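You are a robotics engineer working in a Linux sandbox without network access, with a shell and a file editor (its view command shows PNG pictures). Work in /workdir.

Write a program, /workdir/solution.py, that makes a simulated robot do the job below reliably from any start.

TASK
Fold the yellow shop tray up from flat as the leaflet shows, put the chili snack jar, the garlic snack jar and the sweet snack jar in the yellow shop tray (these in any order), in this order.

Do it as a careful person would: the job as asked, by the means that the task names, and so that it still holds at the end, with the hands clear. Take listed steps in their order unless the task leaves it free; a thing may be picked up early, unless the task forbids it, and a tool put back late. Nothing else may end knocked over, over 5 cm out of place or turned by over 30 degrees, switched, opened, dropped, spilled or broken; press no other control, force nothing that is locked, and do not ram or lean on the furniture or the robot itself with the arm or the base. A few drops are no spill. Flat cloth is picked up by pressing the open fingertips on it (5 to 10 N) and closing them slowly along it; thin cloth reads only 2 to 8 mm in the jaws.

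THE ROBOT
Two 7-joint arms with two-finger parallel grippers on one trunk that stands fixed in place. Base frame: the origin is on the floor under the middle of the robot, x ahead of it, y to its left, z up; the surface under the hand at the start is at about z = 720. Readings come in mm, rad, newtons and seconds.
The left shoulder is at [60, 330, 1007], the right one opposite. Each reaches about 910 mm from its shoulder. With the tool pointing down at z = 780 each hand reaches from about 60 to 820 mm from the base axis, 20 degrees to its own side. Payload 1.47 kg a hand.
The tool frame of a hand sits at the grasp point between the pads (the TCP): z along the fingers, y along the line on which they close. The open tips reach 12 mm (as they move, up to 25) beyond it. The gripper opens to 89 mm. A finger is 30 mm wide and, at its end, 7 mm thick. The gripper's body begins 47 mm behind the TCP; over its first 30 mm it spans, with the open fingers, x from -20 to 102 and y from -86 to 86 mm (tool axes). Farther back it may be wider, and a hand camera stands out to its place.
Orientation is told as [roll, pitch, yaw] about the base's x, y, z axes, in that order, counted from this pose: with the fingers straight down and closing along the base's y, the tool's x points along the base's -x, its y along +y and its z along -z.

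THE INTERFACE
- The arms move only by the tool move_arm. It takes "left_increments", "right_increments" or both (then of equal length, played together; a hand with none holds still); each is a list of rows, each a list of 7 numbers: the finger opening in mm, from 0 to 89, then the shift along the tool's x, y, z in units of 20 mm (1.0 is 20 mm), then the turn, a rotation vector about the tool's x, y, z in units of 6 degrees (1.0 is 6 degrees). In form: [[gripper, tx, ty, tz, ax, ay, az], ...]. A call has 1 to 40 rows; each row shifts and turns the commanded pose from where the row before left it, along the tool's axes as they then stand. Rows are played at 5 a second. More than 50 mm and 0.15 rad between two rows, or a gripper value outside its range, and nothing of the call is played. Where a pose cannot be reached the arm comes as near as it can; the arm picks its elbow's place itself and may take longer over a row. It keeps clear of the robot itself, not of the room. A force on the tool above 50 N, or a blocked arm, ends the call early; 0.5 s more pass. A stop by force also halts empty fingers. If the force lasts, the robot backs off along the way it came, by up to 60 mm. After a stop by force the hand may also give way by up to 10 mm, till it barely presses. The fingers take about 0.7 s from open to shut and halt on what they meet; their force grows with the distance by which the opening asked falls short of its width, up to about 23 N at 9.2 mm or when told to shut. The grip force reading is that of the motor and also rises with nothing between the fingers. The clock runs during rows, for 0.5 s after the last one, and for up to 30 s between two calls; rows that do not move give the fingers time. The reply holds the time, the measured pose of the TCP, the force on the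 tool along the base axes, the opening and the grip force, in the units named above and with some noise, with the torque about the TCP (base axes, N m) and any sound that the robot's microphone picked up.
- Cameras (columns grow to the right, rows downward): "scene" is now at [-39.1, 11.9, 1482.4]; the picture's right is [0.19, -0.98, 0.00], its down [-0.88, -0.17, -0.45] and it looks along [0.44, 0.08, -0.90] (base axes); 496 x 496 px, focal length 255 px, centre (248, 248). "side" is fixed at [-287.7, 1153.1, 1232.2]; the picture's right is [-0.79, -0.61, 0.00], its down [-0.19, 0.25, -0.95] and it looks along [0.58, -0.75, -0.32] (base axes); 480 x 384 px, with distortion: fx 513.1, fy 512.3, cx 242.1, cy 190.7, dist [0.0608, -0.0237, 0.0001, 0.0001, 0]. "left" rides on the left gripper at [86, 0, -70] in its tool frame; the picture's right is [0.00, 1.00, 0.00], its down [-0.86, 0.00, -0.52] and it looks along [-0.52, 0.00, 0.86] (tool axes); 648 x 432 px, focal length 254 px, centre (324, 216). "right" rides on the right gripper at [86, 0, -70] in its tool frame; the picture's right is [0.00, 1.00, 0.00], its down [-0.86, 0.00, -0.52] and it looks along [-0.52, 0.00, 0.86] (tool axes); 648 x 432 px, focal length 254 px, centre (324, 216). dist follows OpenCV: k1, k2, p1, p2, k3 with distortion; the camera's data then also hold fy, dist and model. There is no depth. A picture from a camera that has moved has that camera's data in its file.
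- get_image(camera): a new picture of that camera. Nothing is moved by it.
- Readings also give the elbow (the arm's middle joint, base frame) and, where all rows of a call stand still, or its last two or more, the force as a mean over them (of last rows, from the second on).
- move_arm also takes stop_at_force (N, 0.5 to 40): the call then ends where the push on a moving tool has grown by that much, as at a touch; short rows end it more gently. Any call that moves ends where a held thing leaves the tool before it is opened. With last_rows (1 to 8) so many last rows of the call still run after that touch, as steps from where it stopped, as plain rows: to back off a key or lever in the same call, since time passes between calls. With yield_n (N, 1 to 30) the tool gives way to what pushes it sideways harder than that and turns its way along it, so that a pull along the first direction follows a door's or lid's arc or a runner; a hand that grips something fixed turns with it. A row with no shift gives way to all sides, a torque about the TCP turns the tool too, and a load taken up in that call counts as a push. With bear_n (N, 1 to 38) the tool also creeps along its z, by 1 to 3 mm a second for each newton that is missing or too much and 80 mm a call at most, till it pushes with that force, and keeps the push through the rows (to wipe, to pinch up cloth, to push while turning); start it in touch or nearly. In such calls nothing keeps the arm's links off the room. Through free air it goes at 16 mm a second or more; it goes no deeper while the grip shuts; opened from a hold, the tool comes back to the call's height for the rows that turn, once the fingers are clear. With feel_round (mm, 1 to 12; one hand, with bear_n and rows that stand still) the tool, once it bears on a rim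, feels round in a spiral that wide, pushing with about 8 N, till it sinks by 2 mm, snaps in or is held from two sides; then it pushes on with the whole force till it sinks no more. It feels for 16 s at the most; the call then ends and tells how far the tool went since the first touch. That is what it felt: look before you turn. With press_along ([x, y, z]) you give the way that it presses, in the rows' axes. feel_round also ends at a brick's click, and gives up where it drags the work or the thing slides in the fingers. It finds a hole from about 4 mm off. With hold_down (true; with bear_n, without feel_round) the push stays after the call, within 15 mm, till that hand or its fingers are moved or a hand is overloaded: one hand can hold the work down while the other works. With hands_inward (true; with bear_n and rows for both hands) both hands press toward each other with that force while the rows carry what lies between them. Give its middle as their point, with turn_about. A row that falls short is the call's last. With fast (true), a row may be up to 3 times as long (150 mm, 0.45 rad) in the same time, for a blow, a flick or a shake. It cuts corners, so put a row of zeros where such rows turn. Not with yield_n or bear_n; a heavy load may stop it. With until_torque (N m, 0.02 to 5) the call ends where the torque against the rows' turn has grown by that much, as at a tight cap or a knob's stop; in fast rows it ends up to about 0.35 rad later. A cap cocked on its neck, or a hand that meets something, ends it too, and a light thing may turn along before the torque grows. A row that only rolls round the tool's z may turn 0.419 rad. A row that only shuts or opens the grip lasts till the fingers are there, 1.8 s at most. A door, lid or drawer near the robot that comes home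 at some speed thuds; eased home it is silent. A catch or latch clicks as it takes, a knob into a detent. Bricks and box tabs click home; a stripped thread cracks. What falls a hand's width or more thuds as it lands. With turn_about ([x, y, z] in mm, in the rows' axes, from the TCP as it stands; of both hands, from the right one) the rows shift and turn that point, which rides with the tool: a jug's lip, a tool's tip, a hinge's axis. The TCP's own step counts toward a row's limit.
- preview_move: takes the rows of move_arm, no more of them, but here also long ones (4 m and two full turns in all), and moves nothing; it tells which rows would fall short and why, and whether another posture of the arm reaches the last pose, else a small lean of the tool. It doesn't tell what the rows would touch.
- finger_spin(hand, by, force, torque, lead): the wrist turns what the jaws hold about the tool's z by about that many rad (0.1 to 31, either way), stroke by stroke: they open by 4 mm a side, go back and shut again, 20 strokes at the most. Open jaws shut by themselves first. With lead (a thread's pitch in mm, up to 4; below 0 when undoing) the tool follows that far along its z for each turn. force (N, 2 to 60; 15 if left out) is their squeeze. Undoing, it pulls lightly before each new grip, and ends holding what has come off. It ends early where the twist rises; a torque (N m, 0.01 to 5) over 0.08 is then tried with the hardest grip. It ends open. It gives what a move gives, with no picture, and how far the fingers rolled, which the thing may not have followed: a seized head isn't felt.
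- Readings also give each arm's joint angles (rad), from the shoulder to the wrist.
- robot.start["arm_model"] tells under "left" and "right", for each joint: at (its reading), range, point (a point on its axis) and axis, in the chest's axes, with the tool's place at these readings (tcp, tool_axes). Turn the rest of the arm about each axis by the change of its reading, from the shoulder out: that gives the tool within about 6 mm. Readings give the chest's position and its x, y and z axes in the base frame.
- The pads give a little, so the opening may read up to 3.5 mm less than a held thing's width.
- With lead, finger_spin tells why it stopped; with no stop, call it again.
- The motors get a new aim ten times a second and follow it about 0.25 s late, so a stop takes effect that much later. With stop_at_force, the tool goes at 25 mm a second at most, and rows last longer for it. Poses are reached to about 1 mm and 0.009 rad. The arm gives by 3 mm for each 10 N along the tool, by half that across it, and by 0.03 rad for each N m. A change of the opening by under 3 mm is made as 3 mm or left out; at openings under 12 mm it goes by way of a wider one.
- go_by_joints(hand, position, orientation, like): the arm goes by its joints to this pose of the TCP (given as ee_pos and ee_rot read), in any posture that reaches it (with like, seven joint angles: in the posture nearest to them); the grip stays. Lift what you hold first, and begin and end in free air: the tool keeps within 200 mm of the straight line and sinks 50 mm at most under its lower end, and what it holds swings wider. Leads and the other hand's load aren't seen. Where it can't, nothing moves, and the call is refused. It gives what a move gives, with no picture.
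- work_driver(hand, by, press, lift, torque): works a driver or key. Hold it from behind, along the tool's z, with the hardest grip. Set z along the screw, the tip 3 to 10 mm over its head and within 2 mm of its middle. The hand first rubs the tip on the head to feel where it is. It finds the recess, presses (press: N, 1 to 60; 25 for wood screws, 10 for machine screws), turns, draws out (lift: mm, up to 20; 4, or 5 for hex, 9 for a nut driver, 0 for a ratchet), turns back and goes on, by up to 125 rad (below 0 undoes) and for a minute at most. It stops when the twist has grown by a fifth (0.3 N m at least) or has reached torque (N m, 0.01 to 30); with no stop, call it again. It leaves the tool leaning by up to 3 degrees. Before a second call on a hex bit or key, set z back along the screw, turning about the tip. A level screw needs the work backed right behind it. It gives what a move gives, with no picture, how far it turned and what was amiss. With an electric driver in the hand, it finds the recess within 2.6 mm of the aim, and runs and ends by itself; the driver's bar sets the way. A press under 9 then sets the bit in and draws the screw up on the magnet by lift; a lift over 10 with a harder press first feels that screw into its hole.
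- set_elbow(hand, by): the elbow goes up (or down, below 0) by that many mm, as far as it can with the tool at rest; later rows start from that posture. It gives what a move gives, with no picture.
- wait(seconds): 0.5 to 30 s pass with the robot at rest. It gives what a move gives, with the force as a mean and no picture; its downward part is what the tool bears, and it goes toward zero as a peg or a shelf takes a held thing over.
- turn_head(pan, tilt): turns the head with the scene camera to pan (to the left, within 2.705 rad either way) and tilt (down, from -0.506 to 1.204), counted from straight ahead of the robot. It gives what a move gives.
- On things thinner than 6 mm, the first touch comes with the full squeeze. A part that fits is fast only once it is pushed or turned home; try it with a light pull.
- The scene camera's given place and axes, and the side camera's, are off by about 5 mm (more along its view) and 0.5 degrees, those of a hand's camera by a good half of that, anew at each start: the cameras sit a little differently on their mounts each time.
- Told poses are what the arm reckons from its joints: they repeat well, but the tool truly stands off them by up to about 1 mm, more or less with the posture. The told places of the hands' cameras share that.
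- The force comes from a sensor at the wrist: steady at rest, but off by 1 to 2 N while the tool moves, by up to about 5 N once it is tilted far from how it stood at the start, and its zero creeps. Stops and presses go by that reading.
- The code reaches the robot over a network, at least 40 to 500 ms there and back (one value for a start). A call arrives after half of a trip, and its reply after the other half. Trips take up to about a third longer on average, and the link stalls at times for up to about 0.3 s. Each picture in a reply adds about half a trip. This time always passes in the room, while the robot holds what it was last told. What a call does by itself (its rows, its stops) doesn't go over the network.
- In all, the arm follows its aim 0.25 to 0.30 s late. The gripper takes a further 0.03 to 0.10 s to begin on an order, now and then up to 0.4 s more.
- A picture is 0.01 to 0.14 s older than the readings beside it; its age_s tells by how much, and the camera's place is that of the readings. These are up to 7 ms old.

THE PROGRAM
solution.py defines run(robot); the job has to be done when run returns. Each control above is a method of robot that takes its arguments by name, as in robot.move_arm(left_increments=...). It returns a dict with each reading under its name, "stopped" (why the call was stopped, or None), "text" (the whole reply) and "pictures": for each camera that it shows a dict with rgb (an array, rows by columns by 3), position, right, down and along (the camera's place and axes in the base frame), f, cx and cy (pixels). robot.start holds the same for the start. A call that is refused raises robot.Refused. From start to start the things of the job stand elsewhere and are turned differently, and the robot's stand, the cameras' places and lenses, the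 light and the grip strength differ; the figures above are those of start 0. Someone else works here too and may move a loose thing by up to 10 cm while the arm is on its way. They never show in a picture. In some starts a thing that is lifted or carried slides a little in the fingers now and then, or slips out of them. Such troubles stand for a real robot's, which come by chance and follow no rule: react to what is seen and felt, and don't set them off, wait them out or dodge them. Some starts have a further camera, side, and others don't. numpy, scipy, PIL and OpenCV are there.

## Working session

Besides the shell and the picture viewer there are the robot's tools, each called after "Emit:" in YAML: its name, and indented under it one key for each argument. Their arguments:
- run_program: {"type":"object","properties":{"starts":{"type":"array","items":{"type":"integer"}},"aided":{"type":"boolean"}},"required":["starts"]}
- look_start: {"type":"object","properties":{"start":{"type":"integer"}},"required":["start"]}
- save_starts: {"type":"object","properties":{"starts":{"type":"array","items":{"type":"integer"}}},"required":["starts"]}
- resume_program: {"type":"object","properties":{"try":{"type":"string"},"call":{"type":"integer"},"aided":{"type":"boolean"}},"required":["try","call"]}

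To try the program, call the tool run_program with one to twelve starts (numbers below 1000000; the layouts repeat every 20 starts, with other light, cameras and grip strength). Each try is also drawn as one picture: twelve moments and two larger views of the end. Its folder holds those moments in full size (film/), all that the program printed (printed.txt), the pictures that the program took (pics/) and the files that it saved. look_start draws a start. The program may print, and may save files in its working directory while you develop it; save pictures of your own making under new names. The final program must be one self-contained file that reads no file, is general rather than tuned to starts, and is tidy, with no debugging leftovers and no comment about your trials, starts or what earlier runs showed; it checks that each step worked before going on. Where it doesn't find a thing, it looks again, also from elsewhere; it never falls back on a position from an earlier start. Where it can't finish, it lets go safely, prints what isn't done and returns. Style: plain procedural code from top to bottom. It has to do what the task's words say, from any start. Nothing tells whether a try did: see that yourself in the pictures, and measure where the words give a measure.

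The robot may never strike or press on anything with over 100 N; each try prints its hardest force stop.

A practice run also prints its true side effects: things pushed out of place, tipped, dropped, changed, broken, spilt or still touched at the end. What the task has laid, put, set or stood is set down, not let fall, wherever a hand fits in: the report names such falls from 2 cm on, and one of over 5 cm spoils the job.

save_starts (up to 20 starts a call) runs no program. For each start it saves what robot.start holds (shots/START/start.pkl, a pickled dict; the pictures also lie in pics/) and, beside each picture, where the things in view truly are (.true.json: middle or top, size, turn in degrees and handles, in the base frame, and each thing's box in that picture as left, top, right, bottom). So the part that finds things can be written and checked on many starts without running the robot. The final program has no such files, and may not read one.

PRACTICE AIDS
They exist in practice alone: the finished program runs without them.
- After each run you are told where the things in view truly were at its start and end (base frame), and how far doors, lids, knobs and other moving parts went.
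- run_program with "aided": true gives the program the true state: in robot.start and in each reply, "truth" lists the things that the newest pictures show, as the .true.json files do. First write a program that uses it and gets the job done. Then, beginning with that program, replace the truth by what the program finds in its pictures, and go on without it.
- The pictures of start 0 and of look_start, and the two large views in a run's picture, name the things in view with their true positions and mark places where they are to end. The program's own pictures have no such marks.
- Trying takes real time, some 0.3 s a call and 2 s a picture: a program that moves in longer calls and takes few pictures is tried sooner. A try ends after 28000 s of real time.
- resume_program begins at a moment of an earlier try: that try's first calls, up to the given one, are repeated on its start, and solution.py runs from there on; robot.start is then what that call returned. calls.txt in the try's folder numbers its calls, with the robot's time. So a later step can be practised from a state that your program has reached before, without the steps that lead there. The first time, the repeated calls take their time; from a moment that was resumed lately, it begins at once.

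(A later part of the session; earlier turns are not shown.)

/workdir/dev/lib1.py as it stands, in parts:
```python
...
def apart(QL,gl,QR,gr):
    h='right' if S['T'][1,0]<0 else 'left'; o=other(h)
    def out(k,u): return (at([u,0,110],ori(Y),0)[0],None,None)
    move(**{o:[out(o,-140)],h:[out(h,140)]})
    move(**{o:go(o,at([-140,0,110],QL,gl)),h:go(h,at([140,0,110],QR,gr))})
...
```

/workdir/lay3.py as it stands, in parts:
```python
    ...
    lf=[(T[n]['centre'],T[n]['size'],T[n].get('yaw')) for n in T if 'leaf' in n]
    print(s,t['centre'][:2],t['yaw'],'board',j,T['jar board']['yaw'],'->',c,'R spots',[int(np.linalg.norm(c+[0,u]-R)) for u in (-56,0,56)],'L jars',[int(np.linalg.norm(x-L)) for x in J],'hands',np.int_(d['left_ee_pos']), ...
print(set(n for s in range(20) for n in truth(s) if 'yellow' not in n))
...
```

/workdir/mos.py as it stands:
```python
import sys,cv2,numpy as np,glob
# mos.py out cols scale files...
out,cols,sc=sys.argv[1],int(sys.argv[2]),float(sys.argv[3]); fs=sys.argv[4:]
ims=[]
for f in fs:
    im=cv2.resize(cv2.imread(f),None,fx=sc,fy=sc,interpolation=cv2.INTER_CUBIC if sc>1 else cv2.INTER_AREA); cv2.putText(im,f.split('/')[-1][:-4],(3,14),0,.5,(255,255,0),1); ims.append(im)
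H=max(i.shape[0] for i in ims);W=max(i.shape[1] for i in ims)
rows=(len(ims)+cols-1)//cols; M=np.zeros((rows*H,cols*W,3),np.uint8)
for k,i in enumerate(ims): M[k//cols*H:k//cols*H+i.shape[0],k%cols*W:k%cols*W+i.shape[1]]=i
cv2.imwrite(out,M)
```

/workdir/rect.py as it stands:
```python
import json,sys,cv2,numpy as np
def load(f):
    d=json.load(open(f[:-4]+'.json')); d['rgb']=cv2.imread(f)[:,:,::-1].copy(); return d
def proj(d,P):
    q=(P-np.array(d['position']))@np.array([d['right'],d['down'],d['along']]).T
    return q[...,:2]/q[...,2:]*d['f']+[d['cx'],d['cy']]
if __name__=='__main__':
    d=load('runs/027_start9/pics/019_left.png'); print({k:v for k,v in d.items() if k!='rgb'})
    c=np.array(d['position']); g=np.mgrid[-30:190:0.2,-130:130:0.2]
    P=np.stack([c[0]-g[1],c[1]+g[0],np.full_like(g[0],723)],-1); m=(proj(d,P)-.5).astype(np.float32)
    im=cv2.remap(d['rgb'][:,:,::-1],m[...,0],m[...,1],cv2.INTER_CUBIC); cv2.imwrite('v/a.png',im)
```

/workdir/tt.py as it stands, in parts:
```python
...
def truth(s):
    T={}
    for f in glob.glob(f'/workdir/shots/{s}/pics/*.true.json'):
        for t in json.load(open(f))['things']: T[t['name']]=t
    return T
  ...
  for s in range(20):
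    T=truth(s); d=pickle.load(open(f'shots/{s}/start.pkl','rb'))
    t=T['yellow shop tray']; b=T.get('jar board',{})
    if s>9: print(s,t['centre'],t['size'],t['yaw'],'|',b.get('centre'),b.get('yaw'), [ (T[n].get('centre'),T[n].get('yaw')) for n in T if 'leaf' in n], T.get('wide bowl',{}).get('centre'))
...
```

```bash
cd /workdir && cat > src/a_head.py <<'EOF'
"""Fold the yellow shop tray up from flat, then stand the three snack jars in it.

Places on the tray are written (u, v, w), in mm from the middle of its floor, as seen by one
hand: u runs toward that hand's end of the tray, v a quarter turn left of u, w up from the
table. The blank looks the same from both ends, so each step serves for either hand.
Angles are in degrees.
"""
import re

import cv2
import numpy as np
from scipy.linalg import eigvalsh
from scipy.ndimage import map_coordinates
from scipy.optimize import least_squares
from scipy.spatial.transform import Rotation

X, Y, Z = np.eye(3)
HANDS = ("left", "right")
OTHER = {"left": "right", "right": "left"}
SHOULDER = {"left": np.array([60.0, 330.0]), "right": np.array([60.0, -330.0])}
DOWN = np.diag([-1.0, 1.0, -1.0])
STILL = (None, None, None, 25)
TABLE = 720.0

# The flat blank: where its creases run, and the outline of each kind of panel.
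CARD = 3.0
WALL_CREASE = 56.5
EAR_CREASE = 105.0
FLAP_CREASES = (108.2, 161.2, 168.0)
FLOOR = np.array([[108.2, -56.5], [108.2, 56.5], [-108.2, 56.5], [-108.2, -56.5]])
SLOT = np.array([[99.0, 18.0], [103.3, 18.0], [103.3, 41.3], [99.0, 41.3]])
WALL = np.array([[105.0, 56.5], [105.0, 109.5], [-105.0, 109.5], [-105.0, 56.5]])
EAR = np.array([[105.0, 59.5], [153, 59.5], [157, 63.5], [157, 92.3], [131.5, 106], [105, 107.5]])
FLAP = (np.array([[108.2, -58.0], [161.2, -58.0], [161.2, 58.0], [108.2, 58.0]]),
        np.array([[161.2, -54.0], [168.0, -54.0], [168.0, 54.0], [161.2, 54.0]]),
        np.array([[168.0, -54.0], [219.0, -51.2], [219.0, 51.2], [168.0, 54.0]]))
PLACE = ["x", "y", "yaw"]
FOLDS = ([("wall", hand) for hand in HANDS]
         + [("ear", hand, side) for hand in HANDS for side in (-1, 1)]
         + [("flap", hand, crease) for hand in HANDS for crease in range(3)])

JAR_RADIUS = 25.0
JAR_HEIGHT = 68.0

# What is known while the job runs: the robot, its last reply, the aims of the hands,
# the errors of the cameras, the tray and the jars.
job = {}


class Trouble(Exception):
    """A step did not work."""


EOF
cat > src/b_move.py <<'EOF'
# ---------------------------------------------------------------- geometry

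def unit(vector):
    return np.asarray(vector, float) / np.linalg.norm(vector)


def cos_sin(angle):
    return np.cos(np.radians(angle)), np.sin(np.radians(angle))


def matrix(vector):
    return cv2.Rodrigues(np.radians(vector))[0]


def turn(axis, angle):
    return matrix(unit(axis) * angle)


def turn_between(first, second):
    return np.degrees(Rotation.from_matrix(first.T @ second).as_rotvec())


def camera_toward(direction):
    """Axes of a hand that points down and has its camera on the given side."""
    return np.column_stack([direction, np.cross(-Z, direction), -Z])


def tip_depth(opening):
    """How far the fingertips stand beyond the TCP; they swing on links as they open."""
    return np.sqrt(55.0 ** 2 - (opening / 2 - 9) ** 2) - 30.0


def frame(hand, tray=None):
    """Origin and axes of (u, v, w) for this hand."""
    tray = tray or job["tray"]
    return np.array([tray["x"], tray["y"], TABLE]), turn(Z, tray["yaw"] + 180 * (hand == "left"))


# ---------------------------------------------------------------- moving
# A way is a list of aims: (TCP, axes, opening, mm a row), with None for what stays as it is.

def at(hand, place, axes, opening, point=(0, 0, 0), step=25):
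    """The aim that brings a point of the tool, counted from between its tips, to (u, v, w)."""
    origin, base = frame(hand)
    offset = np.add(point, tip_depth(opening) * Z)
    return origin + base @ (place - axes @ offset), base @ axes, opening, step


def shifted(hand, shift, step=25):
    return job[hand][0] + frame(hand)[1] @ shift, None, None, step


def swing(hand, aim):
    """The way to an aim that turns the hand round the side on which its wrist has room."""
    lowest = -45 if hand == "left" else -315
    start, axes, _ = job[hand]
    first, last = [(np.degrees(np.arctan2(-a[0, 1], a[1, 1])) - lowest) % 360 + lowest
                   for a in (axes, aim[1])]
    return [(start + (aim[0] - start) * part, turn(Z, (last - first) * part) @ axes) + aim[2:]
            for part in (1 / 3, 2 / 3)] + [aim]


def measured(hand):
    reply = job["reply"]
    axes = Rotation.from_euler("xyz", reply[hand + "_ee_rot"]).as_matrix() @ DOWN
    return np.array(reply[hand + "_ee_pos"], float), axes


def tip(hand, point=(0, 0, 0)):
    """Where a point of the tool, counted from between its tips, is in (u, v, w)."""
    origin, base = frame(hand)
    position, axes = measured(hand)
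    return (position + axes @ np.add(point, tip_depth(job[hand][2]) * Z) - origin) @ base


def force(hand):
    return job["reply"][hand + "_ft_force"] @ frame(hand)[1]


def poses_along(hand, way):
    """Cut a way into one pose a row."""
    poses = [job[hand]]
    for aim in way:
        position, axes, _ = poses[-1]
        goal, goal_axes, opening = [old if new is None else new for old, new in zip(poses[-1], aim)]
        twist = turn_between(axes, goal_axes)
        rows = max(1, np.linalg.norm(goal - position) / aim[3], np.linalg.norm(twist) / 7.5)
        for part in np.linspace(0, 1, int(np.ceil(rows - 1e-6)) + 1)[1:]:
            poses.append((position + (goal - position) * part, axes @ matrix(twist * part), opening))
    return poses


def rows_between(poses):
    return [[float(opening), *((goal - position) @ axes / 20).tolist(),
             *(turn_between(axes, goal_axes) / 6).tolist()]
            for (position, axes, _), (goal, goal_axes, opening) in zip(poses, poses[1:])]


def move_both(ways, **options):
    """Play a way for each hand named. A stop that was not asked for raises Trouble."""
    while ways:
        poses = {hand: poses_along(hand, way) for hand, way in ways.items()}
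        count = max(len(track) for track in poses.values())
        poses = {hand: track + track[-1:] * (count - len(track)) for hand, track in poses.items()}
        rows = {hand + "_increments": rows_between(track[:41]) for hand, track in poses.items()}
        reply = job["reply"] = job["robot"].move_arm(**rows, **options)
        job["clicks"] += " ".join(re.findall(r"heard:.*", reply["text"])).count("click")
        stop = reply["stopped"] or ""
        played = min(40, count - 1)
        if "left the tool" in stop:
            played = max(1, int(re.search(r"row (\d+)", stop).group(1)) - 1)
        for hand, track in poses.items():
            position, axes, opening = track[played]
            if "as was asked" in stop:
                position = measured(hand)[0]
            elif stop:
                position, axes = measured(hand)
            elif "bear_n" in options:
                along = axes @ options.get("press_along", Z)
                position = position + along * ((measured(hand)[0] - position) @ along)
            job[hand] = position, axes, opening
        if "as was asked" in stop:
            return
        # Card that springs off a finger is also told as a thing leaving the tool.
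        if stop and (job["carrying"] or "left the tool" not in stop):
            raise Trouble(stop)
        ways = {hand: [pose + (25,) for pose in track[played + 1:]]
                for hand, track in poses.items() if played + 1 < count}


def move(hand, way, **options):
    move_both({hand: way}, **options)


def settle(hand):
    """In free air, take the pose that was reached as the aim: a press leaves the two apart."""
    job[hand] = measured(hand) + job[hand][2:]


def touch_down(hand, depth, newtons, step=1.0):
    """Lower the hand until it touches; tell whether it did."""
    move(hand, [shifted(hand, -depth * Z, step)], stop_at_force=newtons)
    return bool(job["reply"]["stopped"])


def rise(hand, height):
    """Go straight up until the tips are so high above the table."""
    lift = max(0.0, TABLE + height + tip_depth(job[hand][2]) - job[hand][0][2])
    move(hand, [(job[hand][0] + lift * Z, None, None, 18), STILL])
    settle(hand)


def park(*hands):
    """Take hands up and to their own side, clear of the work and of the head's view."""
    ways = {}
    for hand in hands:
        position = job[hand][0]
        aside = np.array([370, 1.1 * SHOULDER[hand][1], TABLE + 270])
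        ways[hand] = [(np.append(position[:2], max(position[2], TABLE + 170)), None, None, 25),
                      (aside, None, None, 30), STILL]
    move_both(ways)


EOF
cat > src/c_see.py <<'EOF'
# ---------------------------------------------------------------- seeing

def picture(camera):
    """A new picture, with its yellow and its colourless parts (the robot's own) marked."""
    view = dict(job["robot"].get_image(camera=camera)["pictures"][camera], name=camera)
    rgb = cv2.GaussianBlur(view["rgb"].astype(np.float32), (0, 0), 0.6)
    red, green, blue = cv2.split(rgb)
    yellow = (green - blue > 0.34 * (green + blue + 30)) & (red > 0.9 * green) & (green > 0.45 * red)
    plain = (rgb.min(2) > 0.65 * rgb.max(2) - 12) & ~yellow
    view.update(rgb=rgb, tint=green - blue, yellow=np.float32(yellow), plain=np.float32(plain),
                axes=np.column_stack([view["right"], view["down"], view["along"]]))
    return view


def camera_pose(view, errors=None):
    error = (errors or job["errors"])[view["name"]]
    return view["position"] + view["axes"] @ error[:3], view["axes"] @ matrix(error[3:])


def project(view, points, errors=None):
    position, axes = camera_pose(view, errors)
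    seen = (points - position) @ axes
    centre = np.array([view["cx"], view["cy"]]) - 0.5
    return view["f"] * seen[..., :2] / np.maximum(seen[..., 2:], 5.0) + centre


def sample(image, pixels, outside=0.0):
    return map_coordinates(image, [pixels[..., 1], pixels[..., 0]], order=1, cval=outside)


def hinged(pose, point, axis, angle):
    origin, axes = pose
    bend = turn(axis, angle)
    return origin + axes @ (point - bend @ point), axes @ bend


def panels(tray):
    """The pose and outline of each panel; the floor and its slots come first."""
    floors = {hand: (frame(hand, tray)[0] + CARD / 2 * Z, frame(hand, tray)[1]) for hand in HANDS}
    parts = {("floor",): (floors["right"], FLOOR)}
    parts.update({("slot", hand, side): (floors[hand], SLOT * [1, side])
                  for hand in HANDS for side in (-1, 1)})
    for hand, pose in floors.items():
        for side, owner in ((-1, hand), (1, OTHER[hand])):
            wall = hinged(pose, side * WALL_CREASE * Y, side * X, tray["wall", owner])
            ear = hinged(wall, EAR_CREASE * X, -Y, tray["ear", hand, side])
            parts["wall", owner] = wall, WALL * [1, side]
            parts["ear", hand, side] = ear, EAR * [1, side]
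        for crease, shape in enumerate(FLAP):
            pose = hinged(pose, FLAP_CREASES[crease] * X, -Y, tray["flap", hand, crease])
            parts["flap", hand, crease] = pose, shape
    return parts


def faces(view, parts):
    """The corners of that face of each panel which is turned to the camera."""
    return {name: origin + shape @ axes[:, :2].T
            + axes[:, 2] * CARD / 2 * np.sign((view["position"] - origin) @ axes[:, 2])
            for name, ((origin, axes), shape) in parts.items()}


def silhouette(view, shown, shift=(0, 0, 0)):
    mask = np.zeros(view["yellow"].shape, np.uint8)
    for name, corners in shown.items():
        polygon = np.int32(project(view, corners + shift) * 16)
        cv2.fillConvexPoly(mask, polygon, int(name[0] != "slot"), shift=4)
    return mask


def cover(views, tray):
    """How well a tray would cover the yellow in the views and spare the other colours."""
    parts = panels(tray)
    total = 0.0
    for view in views:
        mask = silhouette(view, faces(view, parts))[::3, ::3] > 0
        yellow, plain = view["yellow"][::3, ::3], view["plain"][::3, ::3]
        total += (2 * yellow[mask] + 0.8 * plain[mask] - 1).sum() / (yellow.sum() + 50)
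    return total


def corner_pixels(view, parts, errors=None):
    return project(view, np.vstack(list(faces(view, parts).values())), errors)


def outline(view, parts, errors):
    """Points along the tray's outline, as mixes of its corners, and their outward normals."""
    sizes = [len(shape) for _, shape in parts.values()]
    corners = np.eye(sum(sizes))
    mixes, sides = [], []
    for first, (_, shape) in zip(np.cumsum([0] + sizes), parts.values()):
        for this in range(len(shape)):
            after = (this + 1) % len(shape)
            length = np.linalg.norm(shape[after] - shape[this])
            for part in np.arange(2.5, length - 2, 4) / length:
                sides.append(corners[first + after] - corners[first + this])
                mixes.append(corners[first + this] + part * sides[-1])
    pixels = corner_pixels(view, parts, errors)
    mixes, normals = np.array(mixes), np.array(sides) @ pixels @ [[0, 1], [-1, 0]]
    normals /= np.linalg.norm(normals, axis=1, keepdims=True) + 1e-9
    points = mixes @ corner_pixels(view, parts)
    mask = np.float32(silhouette(view, faces(view, parts)))
    fall = sample(mask, points - 2.5 * normals, np.nan) - sample(mask, points + 2.5 * normals, np.nan)
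    keep = np.abs(np.nan_to_num(fall)) > 0.9
    return mixes[keep], normals[keep] * np.sign(fall[keep])[:, None]


def edges_near(view, points, normals, reach):
    """How far out from each point the yellow ends (NaN: nowhere), and which points are hidden."""
    steps = np.arange(-reach - 3, reach + 9.1, 0.5)
    line = points[:, None] + steps[:, None] * normals[:, None]
    tint, yellow = sample(view["tint"], line), sample(view["yellow"], line)
    plain = sample(view["plain"], line, 1.0)
    ground = 1 - yellow - plain > 0.5
    middle = np.arange(6, len(steps) - 18)
    ends = ((yellow[:, middle - 4] > 0.5) & (yellow[:, middle + 5] < 0.5)
            & np.any([ground[:, middle + out] for out in range(5, 18, 3)], axis=0))
    strength = ends * (tint[:, middle - 2] - tint[:, middle + 2]) / (1 + abs(steps[middle]) / reach)
    best = middle[strength.argmax(1)]
    around = best[:, None] + np.arange(-4, 5)
    slope = np.maximum(-np.diff(np.take_along_axis(tint, around, 1)), 1e-6)
    offsets = (slope * (steps[around[:, 1:]] - 0.25)).sum(1) / slope.sum(1)
    offsets[strength.max(1) < 5] = np.nan
    return offsets, np.isnan(offsets) & (plain[:, abs(steps) < 6].mean(1) > 0.3)


def fit(views, tray, cameras=()):
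    """Fit the tray's outline to the views, and with it the mounting errors of the cameras named.

    Gives the tray, the errors, and the share of the outline that was found where it belongs,
    counted along the direction in which that share is least.
    """
    free = PLACE + [fold for fold in FOLDS if tray[fold] > 3]
    spread = np.array([30, 30, 10] + [4] * (len(free) - 3) + [3, 3, 5, 0.4, 0.4, 0.4] * len(cameras))
    start = np.concatenate([[tray[key] for key in free]] + [job["errors"][name] for name in cameras])

    def unpack(change):
        values = start + change * spread
        errors = dict(zip(cameras, values[len(free):].reshape(-1, 6)))
        return {**tray, **dict(zip(free, values))}, {**job["errors"], **errors}

    def misfit(change):
        guess, errors = unpack(change)
        parts = panels(guess)
        gaps = np.concatenate([((mixes @ corner_pixels(view, parts, errors) - found) * normals).sum(1)
                               for view, mixes, normals, found in matches])
        return np.append(np.sign(gaps) * np.sqrt(np.log1p((gaps * 6 / reach) ** 2)), change)

    change = np.zeros(len(start))
    for reach in (20, 12, 6, 4, 3):
        guess, errors = unpack(change)
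        parts = panels(guess)
        matches, met, due = [], np.zeros((2, 2)), 4 * np.eye(2)
        for view in views:
            mixes, normals = outline(view, parts, errors)
            points = mixes @ corner_pixels(view, parts, errors)
            offsets, hidden = edges_near(view, points, normals, reach)
            seen = ~np.isnan(offsets)
            found = points + offsets[:, None] * normals
            matches.append((view, mixes[seen], normals[seen], found[seen]))
            met += normals[seen].T @ normals[seen]
            due += normals[~hidden].T @ normals[~hidden]
        change = least_squares(misfit, change, diff_step=None, max_nfev=8).x
    return *unpack(change), eigvalsh(met, due)[0]


def slide_to_cover(views, tray):
    """Shift and turn the tray, in ever smaller steps, to where it covers the yellow best."""
    best = cover(views, tray)
    for step in (32, 16, 8, 4, 2):
        while True:
            trials = [{**tray, key: tray[key] + sign * size} for sign in (-1, 1)
                      for key, size in zip(PLACE, (step, step, step / 2))]
            scores = [cover(views, trial) for trial in trials]
            if max(scores) <= best:
                break
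            best, tray = max(scores), trials[int(np.argmax(scores))]
    return tray


def search_tray(views):
    """Look for the tray all over the part of the table that the hands can reach."""
    trials = [dict(job["tray"], x=x, y=y) for x in range(280, 720, 60) for y in range(-300, 480, 60)]
    trials = sorted(trials, key=lambda trial: -cover(views, trial))[:2] + [job["tray"]]
    trials = [slide_to_cover(views, dict(trial, yaw=trial["yaw"] + twist))
              for trial in trials for twist in (-30, 0, 30)]
    tray = max(trials, key=lambda trial: cover(views, trial))
    return fit(views, tray, [view["name"] for view in views])


EOF
cat > t_see.py <<'EOF'
import time,pickle,json,sys,glob
for f in ('a_head','b_move','c_see'): exec(open(f'/workdir/src/{f}.py').read())
from tt import truth
from rect import load
np.set_printoptions(precision=2,suppress=True,linewidth=200)
class Fake:
    def __init__(s,p): s.p=p
    def get_image(s,camera): return {'pictures':s.p}
def view_of(f):
    n=f.split('_')[-1][:-4]; d=load(f); d['position']=np.array(d['position']); job['robot']=Fake({n:d}); return picture(n)
def reset(): job.update(errors={n:np.zeros(6) for n in ('left','right','scene')},tray=dict({f:0. for f in FOLDS},x=450,y=0,yaw=-90))
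def draw(view,tray,errors,out):
    im=np.uint8(view['rgb'][:,:,::-1]).copy(); im=cv2.resize(im,None,fx=2,fy=2)
    parts=panels(tray); m,n=outline(view,parts,errors); p=m@corner_pixels(view,parts,errors); o,h=edges_near(view,p,n,3)
    for q,a,b in zip(p,o,h): cv2.circle(im,tuple(np.int32(q*2+1)),2,(255,128,0) if b else (255,0,255) if np.isnan(a) else (0,255,0) if abs(a)<1 else (255,255,255),-1)
    cv2.imwrite(out,im)
if __name__=='__main__':
  for s in range(20):
    reset(); d=pickle.load(open(f'shots/{s}/start.pkl','rb')); job['robot']=Fake(d['pictures']); t0=time.time()
    v=picture('scene'); tray,err,q=search_tray([v]); t=truth(s)['yellow shop tray']
    print(s,np.array([tray['x'],tray['y'],tray['yaw']])-[*t['centre'][:2],t['yaw']],'%.2f'%q,'%.1fs'%(time.time()-t0),end=' | '); t0=time.time()
    V=[v,picture('left'),picture('right')]; tray,err,q=fit(V,tray,['scene','left','right'])
    print(np.array([tray['x'],tray['y'],tray['yaw']])-[*t['centre'][:2],t['yaw']],'%.2f'%q,'%.1fs'%(time.time()-t0),err['left'])
    if s==9: draw(V[1],tray,err,'v/a.png')
EOF
python t_see.py
```

```text
0 [-11.42 -10.44   0.05] 0.82 1.0s | [-3.18 -2.66  0.03] 0.83 0.8s [-0.32 -3.62 -3.87  0.32 -0.02  0.17]
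1 [-3.63 -4.34 -0.18] 0.75 0.8s | [-1.55 -2.33 -0.03] 0.84 0.7s [-2.1  -0.12  2.46  0.08 -0.09  0.11]
2 [ -5.02 -10.56  -0.22] 0.93 0.9s | [-0.67 -2.84 -0.05] 0.85 0.7s [-1.81 -1.05  1.96  0.16  0.23  0.14]
3 [-9.95 -1.01  0.24] 0.85 0.9s | [-3.17 -0.89  0.34] 0.83 0.9s [-3.49 -2.36 -1.94 -0.08  0.05 -0.22]
4 [  1.95 -13.22  -0.18] 0.79 0.9s | [-0.91 -2.16  0.09] 0.91 0.8s [-0.18 -3.22  3.11 -0.11 -0.02  0.04]
5 [10.38 -2.11  0.05] 0.93 0.9s | [ 1.66 -2.71 -0.22] 0.92 0.7s [-2.24  1.97 -2.68 -0.45  0.06 -0.02]
6 [-9.3  -0.14 -0.64] 0.81 0.9s | [-3.03 -1.61 -0.18] 0.85 0.8s [-1.73 -0.1  -3.46  0.11 -0.29  0.09]
7 [-8.64 -4.09 -0.1 ] 0.88 0.9s | [-3.87 -1.33 -0.28] 0.93 0.7s [-3.88 -1.39  4.   -0.29 -0.14 -0.12]
8 [ 1.76 -1.   -0.16] 0.86 0.9s | [0.13 0.09 0.03] 0.86 0.7s [-1.07  0.77  0.18  0.14 -0.08 -0.18]
9 [ 3.62 -3.17  0.06] 0.92 0.9s | [ 2.37 -1.1   0.1 ] 0.81 0.8s [-1.83 -0.85  1.89  0.16 -0.2  -0.03]
10 [-15.87  -8.18   0.08] 0.93 0.9s | [-5.34 -2.88  0.16] 0.87 0.8s [-2.17 -2.4  -0.39  0.25  0.2   0.01]
11 [ 0.53 -1.07  0.41] 0.87 0.9s | [ 0.58 -0.46  0.13] 0.89 0.7s [-1.13 -0.18  0.62  0.21  0.09  0.  ]
12 [-4.98 -7.49  0.17] 0.94 0.9s | [-0.46 -0.62  0.33] 0.96 0.8s [-0.37 -2.64  4.18  0.09 -0.13 -0.04]
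13 [-19.15  -4.2   -0.61] 0.88 0.9s | [-4.76 -1.8  -0.6 ] 0.84 0.8s [-0.19 -2.62 -3.07 -0.21  0.12  0.04]
14 [-7.94 -2.7   0.13] 0.80 0.9s | [-3.02 -0.94 -0.25] 0.74 0.8s [-1.67 -2.94  4.9   0.41 -0.03  0.05]
15 [-7.29  6.29 -0.09] 0.88 0.8s | [-2.98 -2.35 -0.56] 0.90 0.8s [-0.39 -3.63  7.28  0.37 -0.44 -0.15]
16 [-14.75  -0.54  -0.45] 0.92 0.9s | [-1.74 -1.81 -0.33] 0.81 0.9s [-1.01 -2.02 -1.9   0.53 -0.29  0.12]
17 [-7.97 -1.06 -0.71] 0.85 0.9s | [-0.25  0.79 -0.61] 0.91 0.7s [-2.52 -2.2  -0.76 -0.12 -0.16  0.25]
18 [ -4.98 -13.1   -0.04] 0.87 0.9s | [-3.55 -3.95 -0.07] 0.86 0.7s [-4.1  -2.94  6.07  0.03  0.26 -0.02]
19 [-0.46 -1.06 -0.11] 0.88 0.9s | [-0.47 -2.4  -0.43] 0.96 0.7s [-1.23 -0.33  3.35  0.24  0.44 -0.04]
```

```bash
cd /workdir && ls runs/031_start1/pics/*.png | xargs -n1 basename | tr '\n' ' '; cat > t_see2.py <<'EOF'
from t_see import *
reset(); job['tray'].update(x=415,y=203,yaw=-85)
V=[view_of(f) for f in sorted(glob.glob('runs/031_start1/pics/000_*.png')) if 'side' not in f]
tray,err,q=search_tray(V); job['errors']=err; print(q,tray['x'],tray['y'])
base=dict(tray,x=415,y=203,yaw=-85); base['wall','left']=base['wall','right']=80
def go(f,out,upd):
    v=view_of(f); t={**base,**upd}; tray,err,q=fit([v],t); print(f[-14:],'%.2f'%q,{k if isinstance(k,str) else ''.join(str(x)[0] for x in k):round(float(a),1) for k,a in tray.items() if a}); draw(v,tray,err,out)
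L={('ear','left',s):90 for s in (-1,1)}; R={('ear','right',s):90 for s in (-1,1)}
go('runs/031_start1/pics/087_left.png','v/1.png',{})
go('runs/031_start1/pics/099_left.png','v/2.png',L)
go('runs/031_start1/pics/115_right.png','v/3.png',{**L,('ear','right',-1):90})
go('runs/031_start1/pics/140_left.png','v/4.png',{**L,**R,('flap','right',0):30})
F={('flap',h,k):90 for h in HANDS for k in range(3)}
f=sorted(glob.glob('runs/038_start1/pics/*.png'))
go(f[-1],'v/5.png',{**L,**R,**F,('wall','left'):88,('wall','right'):88}); go(f[-2],'v/6.png',{**L,**R,**F,('wall','left'):88,('wall','right'):88})
EOF
python t_see2.py; python mos.py v/b.png 2 0.6 v/{1..6}.png
```

```text
087_left.png 088_right.png 089_left.png 092_left.png 094_left.png 097_left.png 099_left.png 109_right.png 112_right.png 115_right.png 117_right.png 120_right.png 128_right.png 130_right.png 132_right.png 140_left.png 143_left.png 145_left.png 148_right.png 151_right.png 153_right.png 155_right.png 157_right.png 159_right.png 161_right.png 163_right.png 167_right.png 178_left.png 185_left.png 188_left.png 190_left.png 193_left.png 196_left.png 198_left.png 200_left.png 202_left.png 204_left.png 206_left.png 208_left.png 210_left.png 217_left.png 218_right.png Traceback (most recent call last):
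  File "/workdir/t_see2.py", line 4, in <module>
    tray,err,q=search_tray(V); job['errors']=err; print(q,tray['x'],tray['y'])
               ~~~~~~~~~~~^^^
  File "<string>", line 187, in search_tray
  File "<string>", line 162, in fit
    return func(*args, **kwargs)
    vector_fun = VectorFunction(
        fun_wrapped,
    ...<6 lines>...
        workers=workers
    )
    self._update_fun()
    ~~~~~~~~~~~~~~~~^^
    self.f = self.fun_wrapped(xp_copy(self.x))
             ~~~~~~~~~~~~~~~~^^^^^^^^^^^^^^^^^
    return np.atleast_1d(self.fun(x))
                         ~~~~~~~~^^^
    return self.f(x, *self.args, **self.kwargs)
           ~~~~~~^^^^^^^^^^^^^^^^^^^^^^^^^^^^^^
  File "<string>", line 144, in misfit
ValueError: need at least one array to concatenate
[ WARN:0@0.009] global loadsave.cpp:275 findDecoder imread_('v/1.png'): can't open/read file: check file path/integrity
Traceback (most recent call last):
  File "/workdir/mos.py", line 6, in <module>
    im=cv2.resize(cv2.imread(f),None,fx=sc,fy=sc,interpolation=cv2.INTER_CUBIC if sc>1 else cv2.INTER_AREA); cv2.putText(im,f.split('/')[-1][:-4],(3,14),0,.5,(255,255,0),1); ims.append(im)
cv2.error: OpenCV(4.12.0) /io/opencv/modules/imgproc/src/resize.cpp:4208: error: (-215:Assertion failed) !ssize.empty() in function 'resize'
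```

View /workdir/v/b.png

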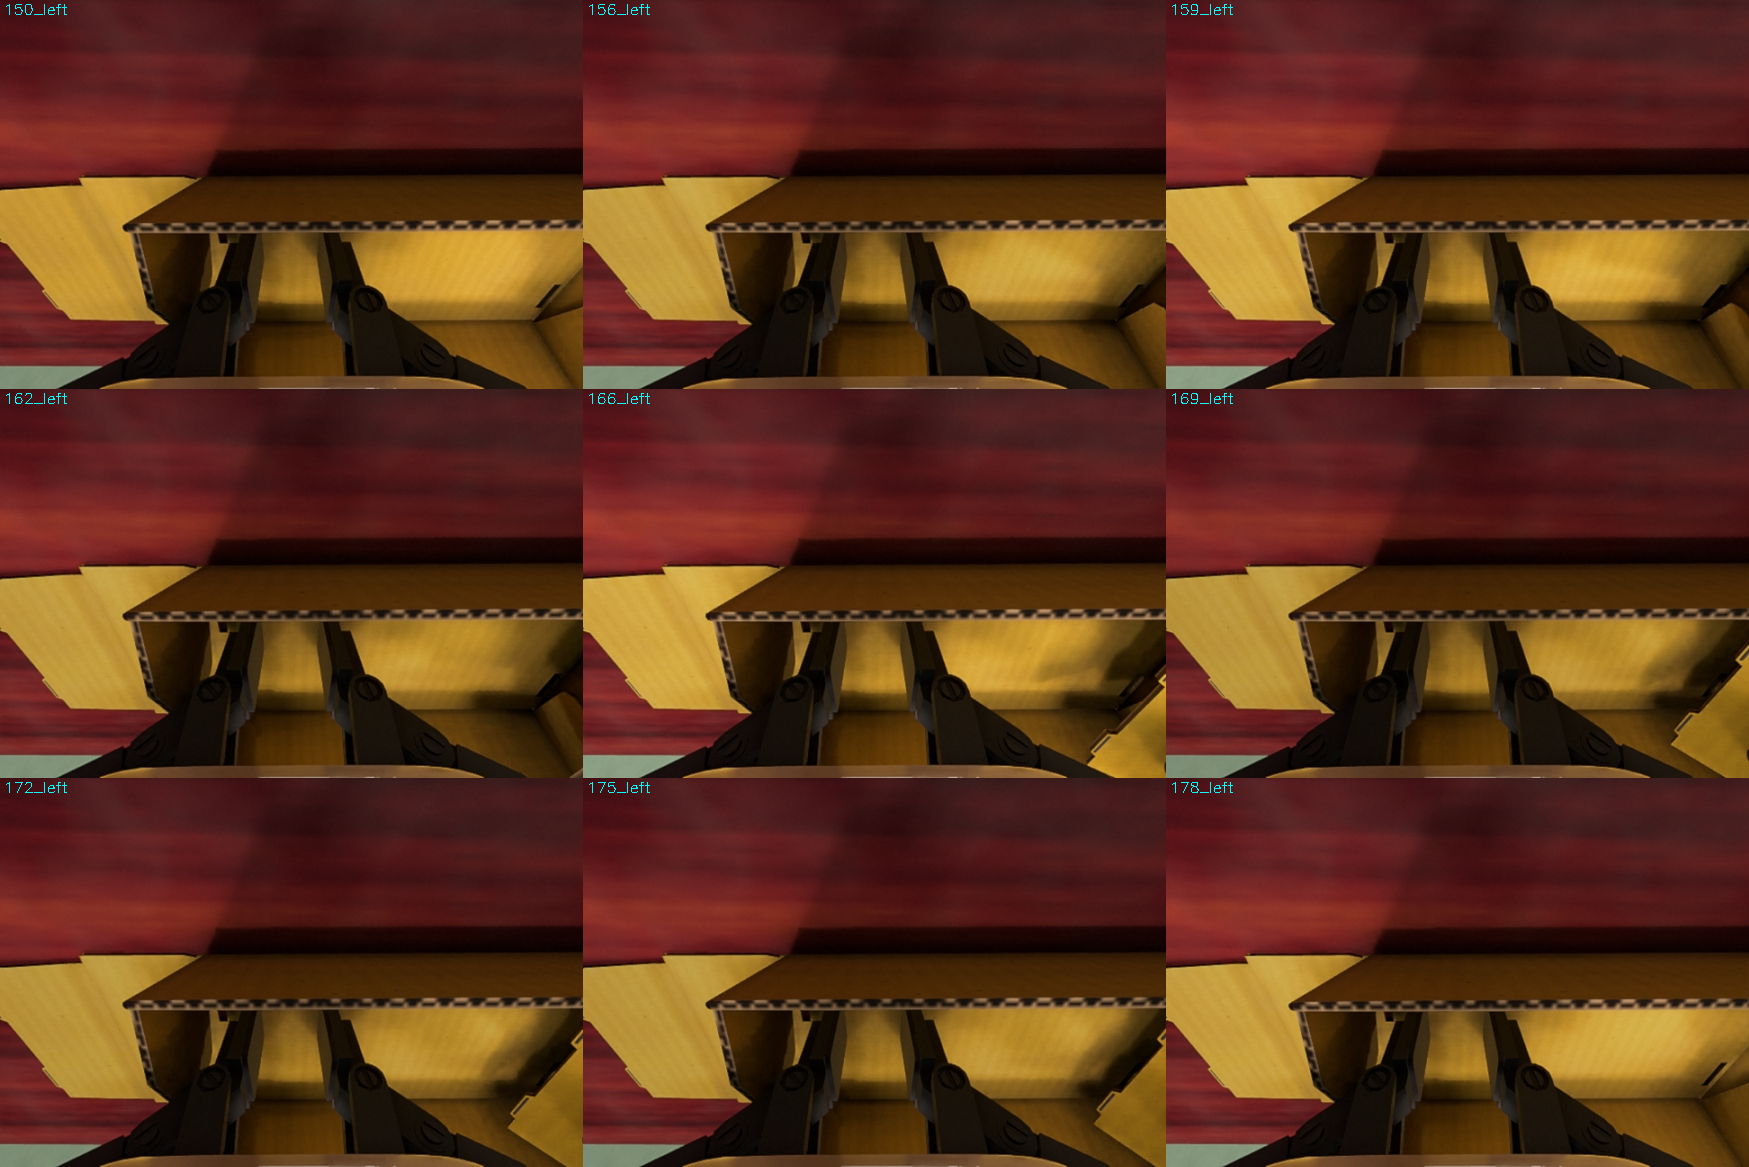

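```bash
cd /workdir && sed -i "s#runs/031_start1/pics/000_\*.png#shots/1/pics/*.png#" t_see2.py && python t_see2.py && python mos.py v/b.png 2 0.55 v/{1..6}.png
```

```text
0.8623692632033555 501.55450861520166 180.7082825113698
s/087_left.png 0.92 {'wl': 80.9, 'wr': 81.3, 'x': 420.3, 'y': 210.9, 'yaw': -84.4}
s/099_left.png 0.87 {'wl': 77.1, 'wr': 80.0, 'el-': 89.5, 'el1': 89.0, 'x': 420.3, 'y': 209.8, 'yaw': -84.3}
/115_right.png 0.90 {'wl': 79.1, 'wr': 82.3, 'el-': 90.0, 'el1': 90.0, 'er-': 89.2, 'x': 416.3, 'y': 206.0, 'yaw': -84.5}
s/140_left.png 0.64 {'wl': 79.1, 'wr': 80.1, 'el-': 90.9, 'el1': 94.0, 'er-': 90.0, 'er1': 90.0, 'fr0': 30.0, 'x': 414.2, 'y': 210.9, 'yaw': -84.2}
/307_right.png 0.87 {'wl': 89.9, 'wr': 89.7, 'el-': 90.0, 'el1': 90.0, 'er-': 90.0, 'er1': 90.0, 'fl0': 92.5, 'fl1': 89.4, 'fl2': 90.0, 'fr0': 87.6, 'fr1': 88.8, 'fr2': 90.0, 'x': 416.4, 'y': 200.5, 'yaw': -84.4}
s/306_left.png 0.84 {'wl': 90.2, 'wr': 91.9, 'el-': 90.0, 'el1': 90.0, 'er-': 90.0, 'er1': 90.0, 'fl0': 86.3, 'fl1': 89.9, 'fl2': 90.0, 'fr0': 95.7, 'fr1': 90.1, 'fr2': 90.0, 'x': 418.7, 'y': 201.6, 'yaw': -84.4}
```

View /workdir/v/b.png

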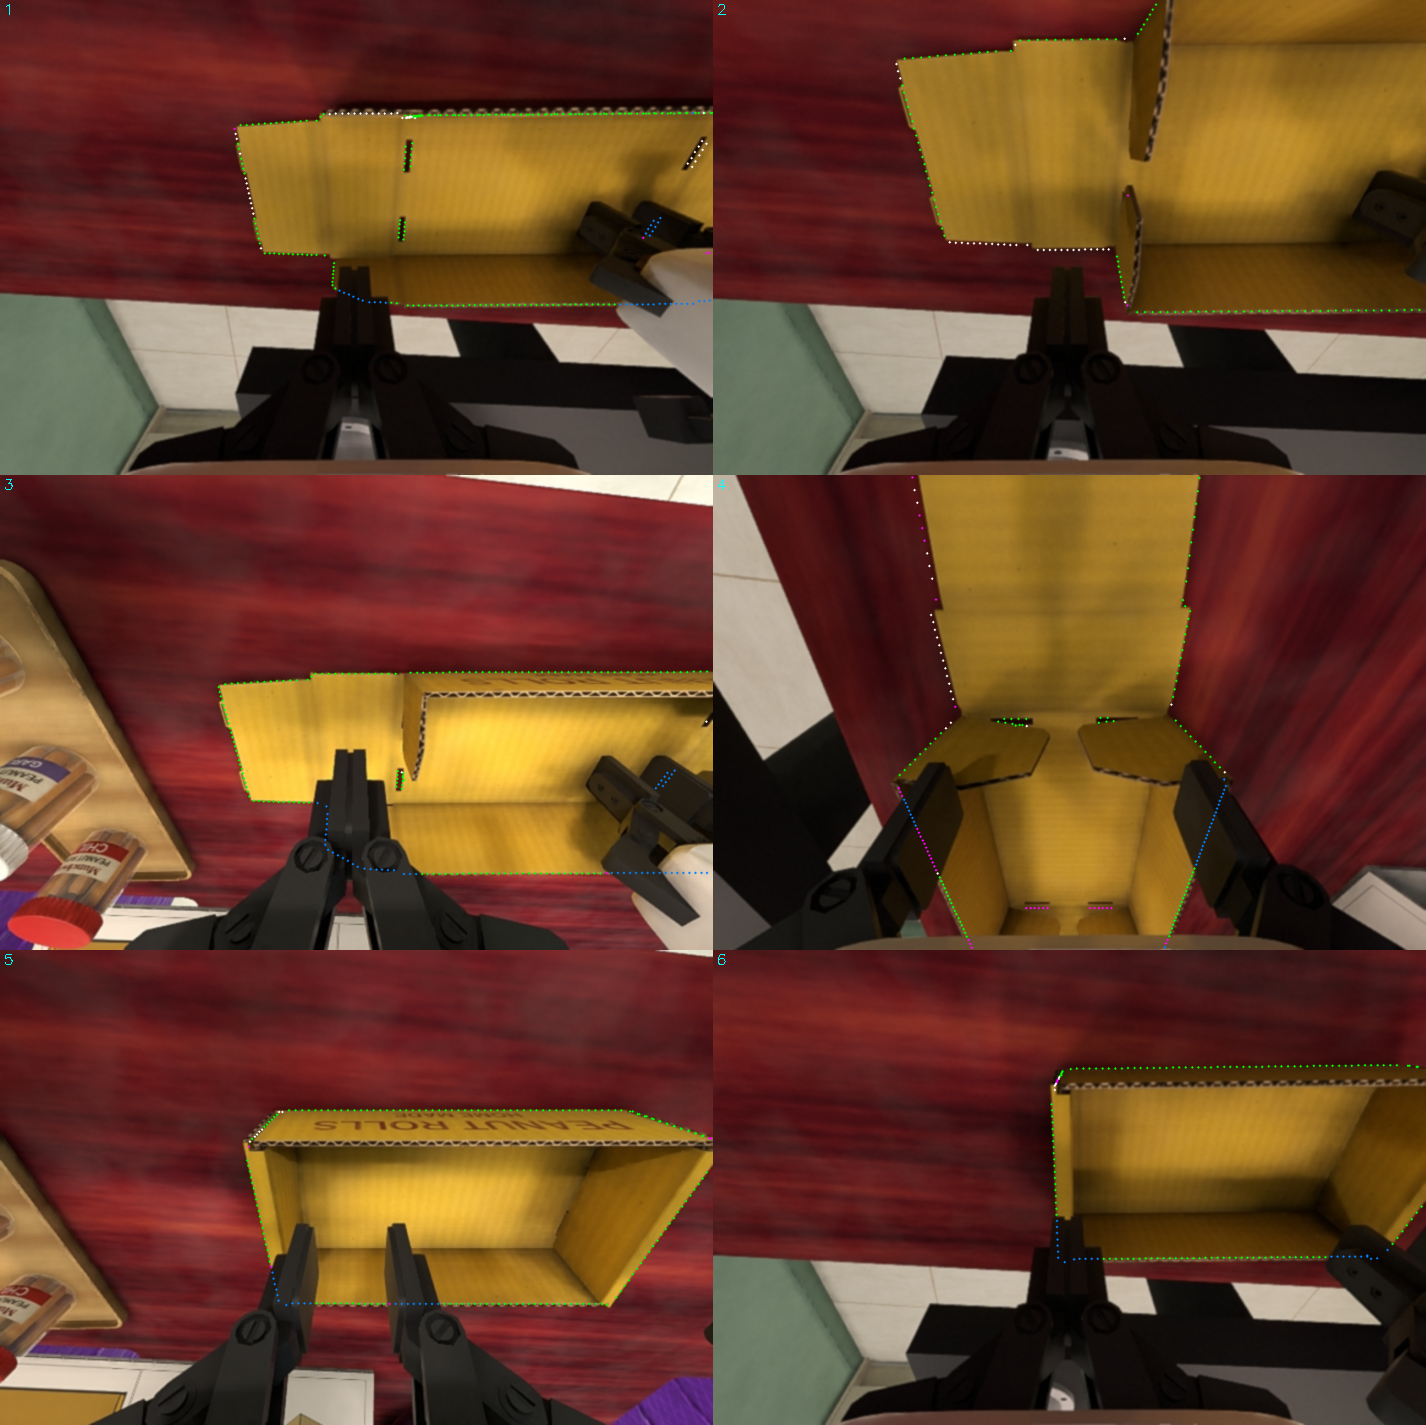

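```bash
cd /workdir && python - <<'EOF'
from t_see import *
d=pickle.load(open('shots/0/start.pkl','rb')); m=d['arm_model']['right']; print(m.keys())
J=m['joints'] if 'joints' in m else None
for j in J: print(j)
print(m['tcp'])
P=np.array([j['point'] for j in J]); print(np.linalg.norm(P[3]-P[1]),np.linalg.norm(P[5]-P[3]),P[5]-m['tcp'])
for s in (0,3,8,12,13,15,18,19):
    reset(); d=pickle.load(open(f'shots/{s}/start.pkl','rb')); job['robot']=Fake(d['pictures']); T=truth(s)
    for c in ('scene','right'):
        v=picture(c); o=[]
        for n in ('chili','garlic','sweet'):
            p=project(v,np.array([*T[n+' snack jar']['centre'][:2],792.])[None]); o.append([int(sample(v['rgb'][...,k],p)[0]) for k in range(3)])
        print(s,c,o,end=' ')
    print()
EOF
grep -h "short" runs/02[3-7]*/printed.txt | cut -c1-250 | head
```

```text
dict_keys(['at', 'range', 'point', 'axis', 'slides', 'tcp', 'tool_axes'])
  NOTE ['left hand out of reach, approached as far as the arm can: row 2 (row 2: joint 3, 7 at its end (1 is at the shoulder); short by 2.0 mm and 0.052 rad)']Traceback (most recent call last):
  File "<stdin>", line 4, in <module>
TypeError: 'NoneType' object is not iterable
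```

```bash
cd /workdir && python - <<'EOF'
from t_see import *
d=pickle.load(open('shots/0/start.pkl','rb')); m=d['arm_model']['right']; print(np.degrees(m['range']).round().tolist())
P=np.array(m['point']); print(P,m['tcp'],np.linalg.norm(P[3]-P[1]),np.linalg.norm(P[5]-P[3]),P[5]-m['tcp'])
for s in (0,3,8,12,13,15,18,19):
    reset(); d=pickle.load(open(f'shots/{s}/start.pkl','rb')); job['robot']=Fake(d['pictures']); T=truth(s)
    for c in ('scene','right'):
        v=picture(c); o=[]
        for n in ('chili','garlic','sweet'):
            p=project(v,np.array([*T[n+' snack jar']['centre'][:2],792.])[None]); o.append([int(sample(v['rgb'][...,k],p)[0]) for k in range(3)])
        print(s,c,o,end=' ')
    print()
EOF
grep -l "short by 2.0" runs/*/printed.txt
```

```text
[[-175.0, 175.0], [-116.0, 118.0], [-175.0, 175.0], [-3.0, 181.0], [-175.0, 175.0], [-95.0, 178.0], [-175.0, 175.0]]
[[  60.  -330.     0. ]
 [  60.  -330.     0. ]
 [  49.1 -335.6  292.7]
 [  93.8 -308.3  294.9]
 [ 389.4 -128.1  236.1]
 [ 389.4 -128.1  236.1]
 [ 454.4  -88.5  139.1]] [454.4, -88.4, -10.7] 297.62281498567944 351.15358463213784 [-65.  -39.7 246.8]
0 scene [[160, 44, 36], [211, 207, 190], [59, 127, 64]] 0 right [[201, 64, 54], [251, 250, 237], [106, 173, 108]] 
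3 scene [[161, 40, 32], [211, 203, 193], [51, 116, 58]] 3 right [[182, 51, 45], [234, 236, 231], [68, 144, 81]] 
8 scene [[171, 49, 41], [212, 210, 198], [40, 92, 46]] 8 right [[191, 53, 45], [237, 229, 217], [42, 97, 47]] 
12 scene [[132, 36, 28], [178, 176, 157], [44, 94, 46]] 12 right [[148, 48, 41], [206, 203, 188], [0, 0, 0]] 
13 scene [[141, 41, 35], [178, 185, 177], [45, 103, 54]] 13 right [[170, 54, 46], [207, 213, 202], [87, 145, 97]] 
15 scene [[165, 47, 35], [211, 208, 179], [60, 132, 60]] 15 right [[182, 53, 43], [222, 216, 189], [106, 162, 100]] 
18 scene [[151, 38, 30], [207, 197, 181], [56, 121, 60]] 18 right [[170, 54, 47], [233, 224, 209], [0, 0, 0]] 
19 scene [[179, 52, 46], [230, 233, 227], [62, 138, 74]] 19 right [[202, 61, 55], [250, 251, 250], [99, 168, 111]] 
runs/023_start2/printed.txt
```

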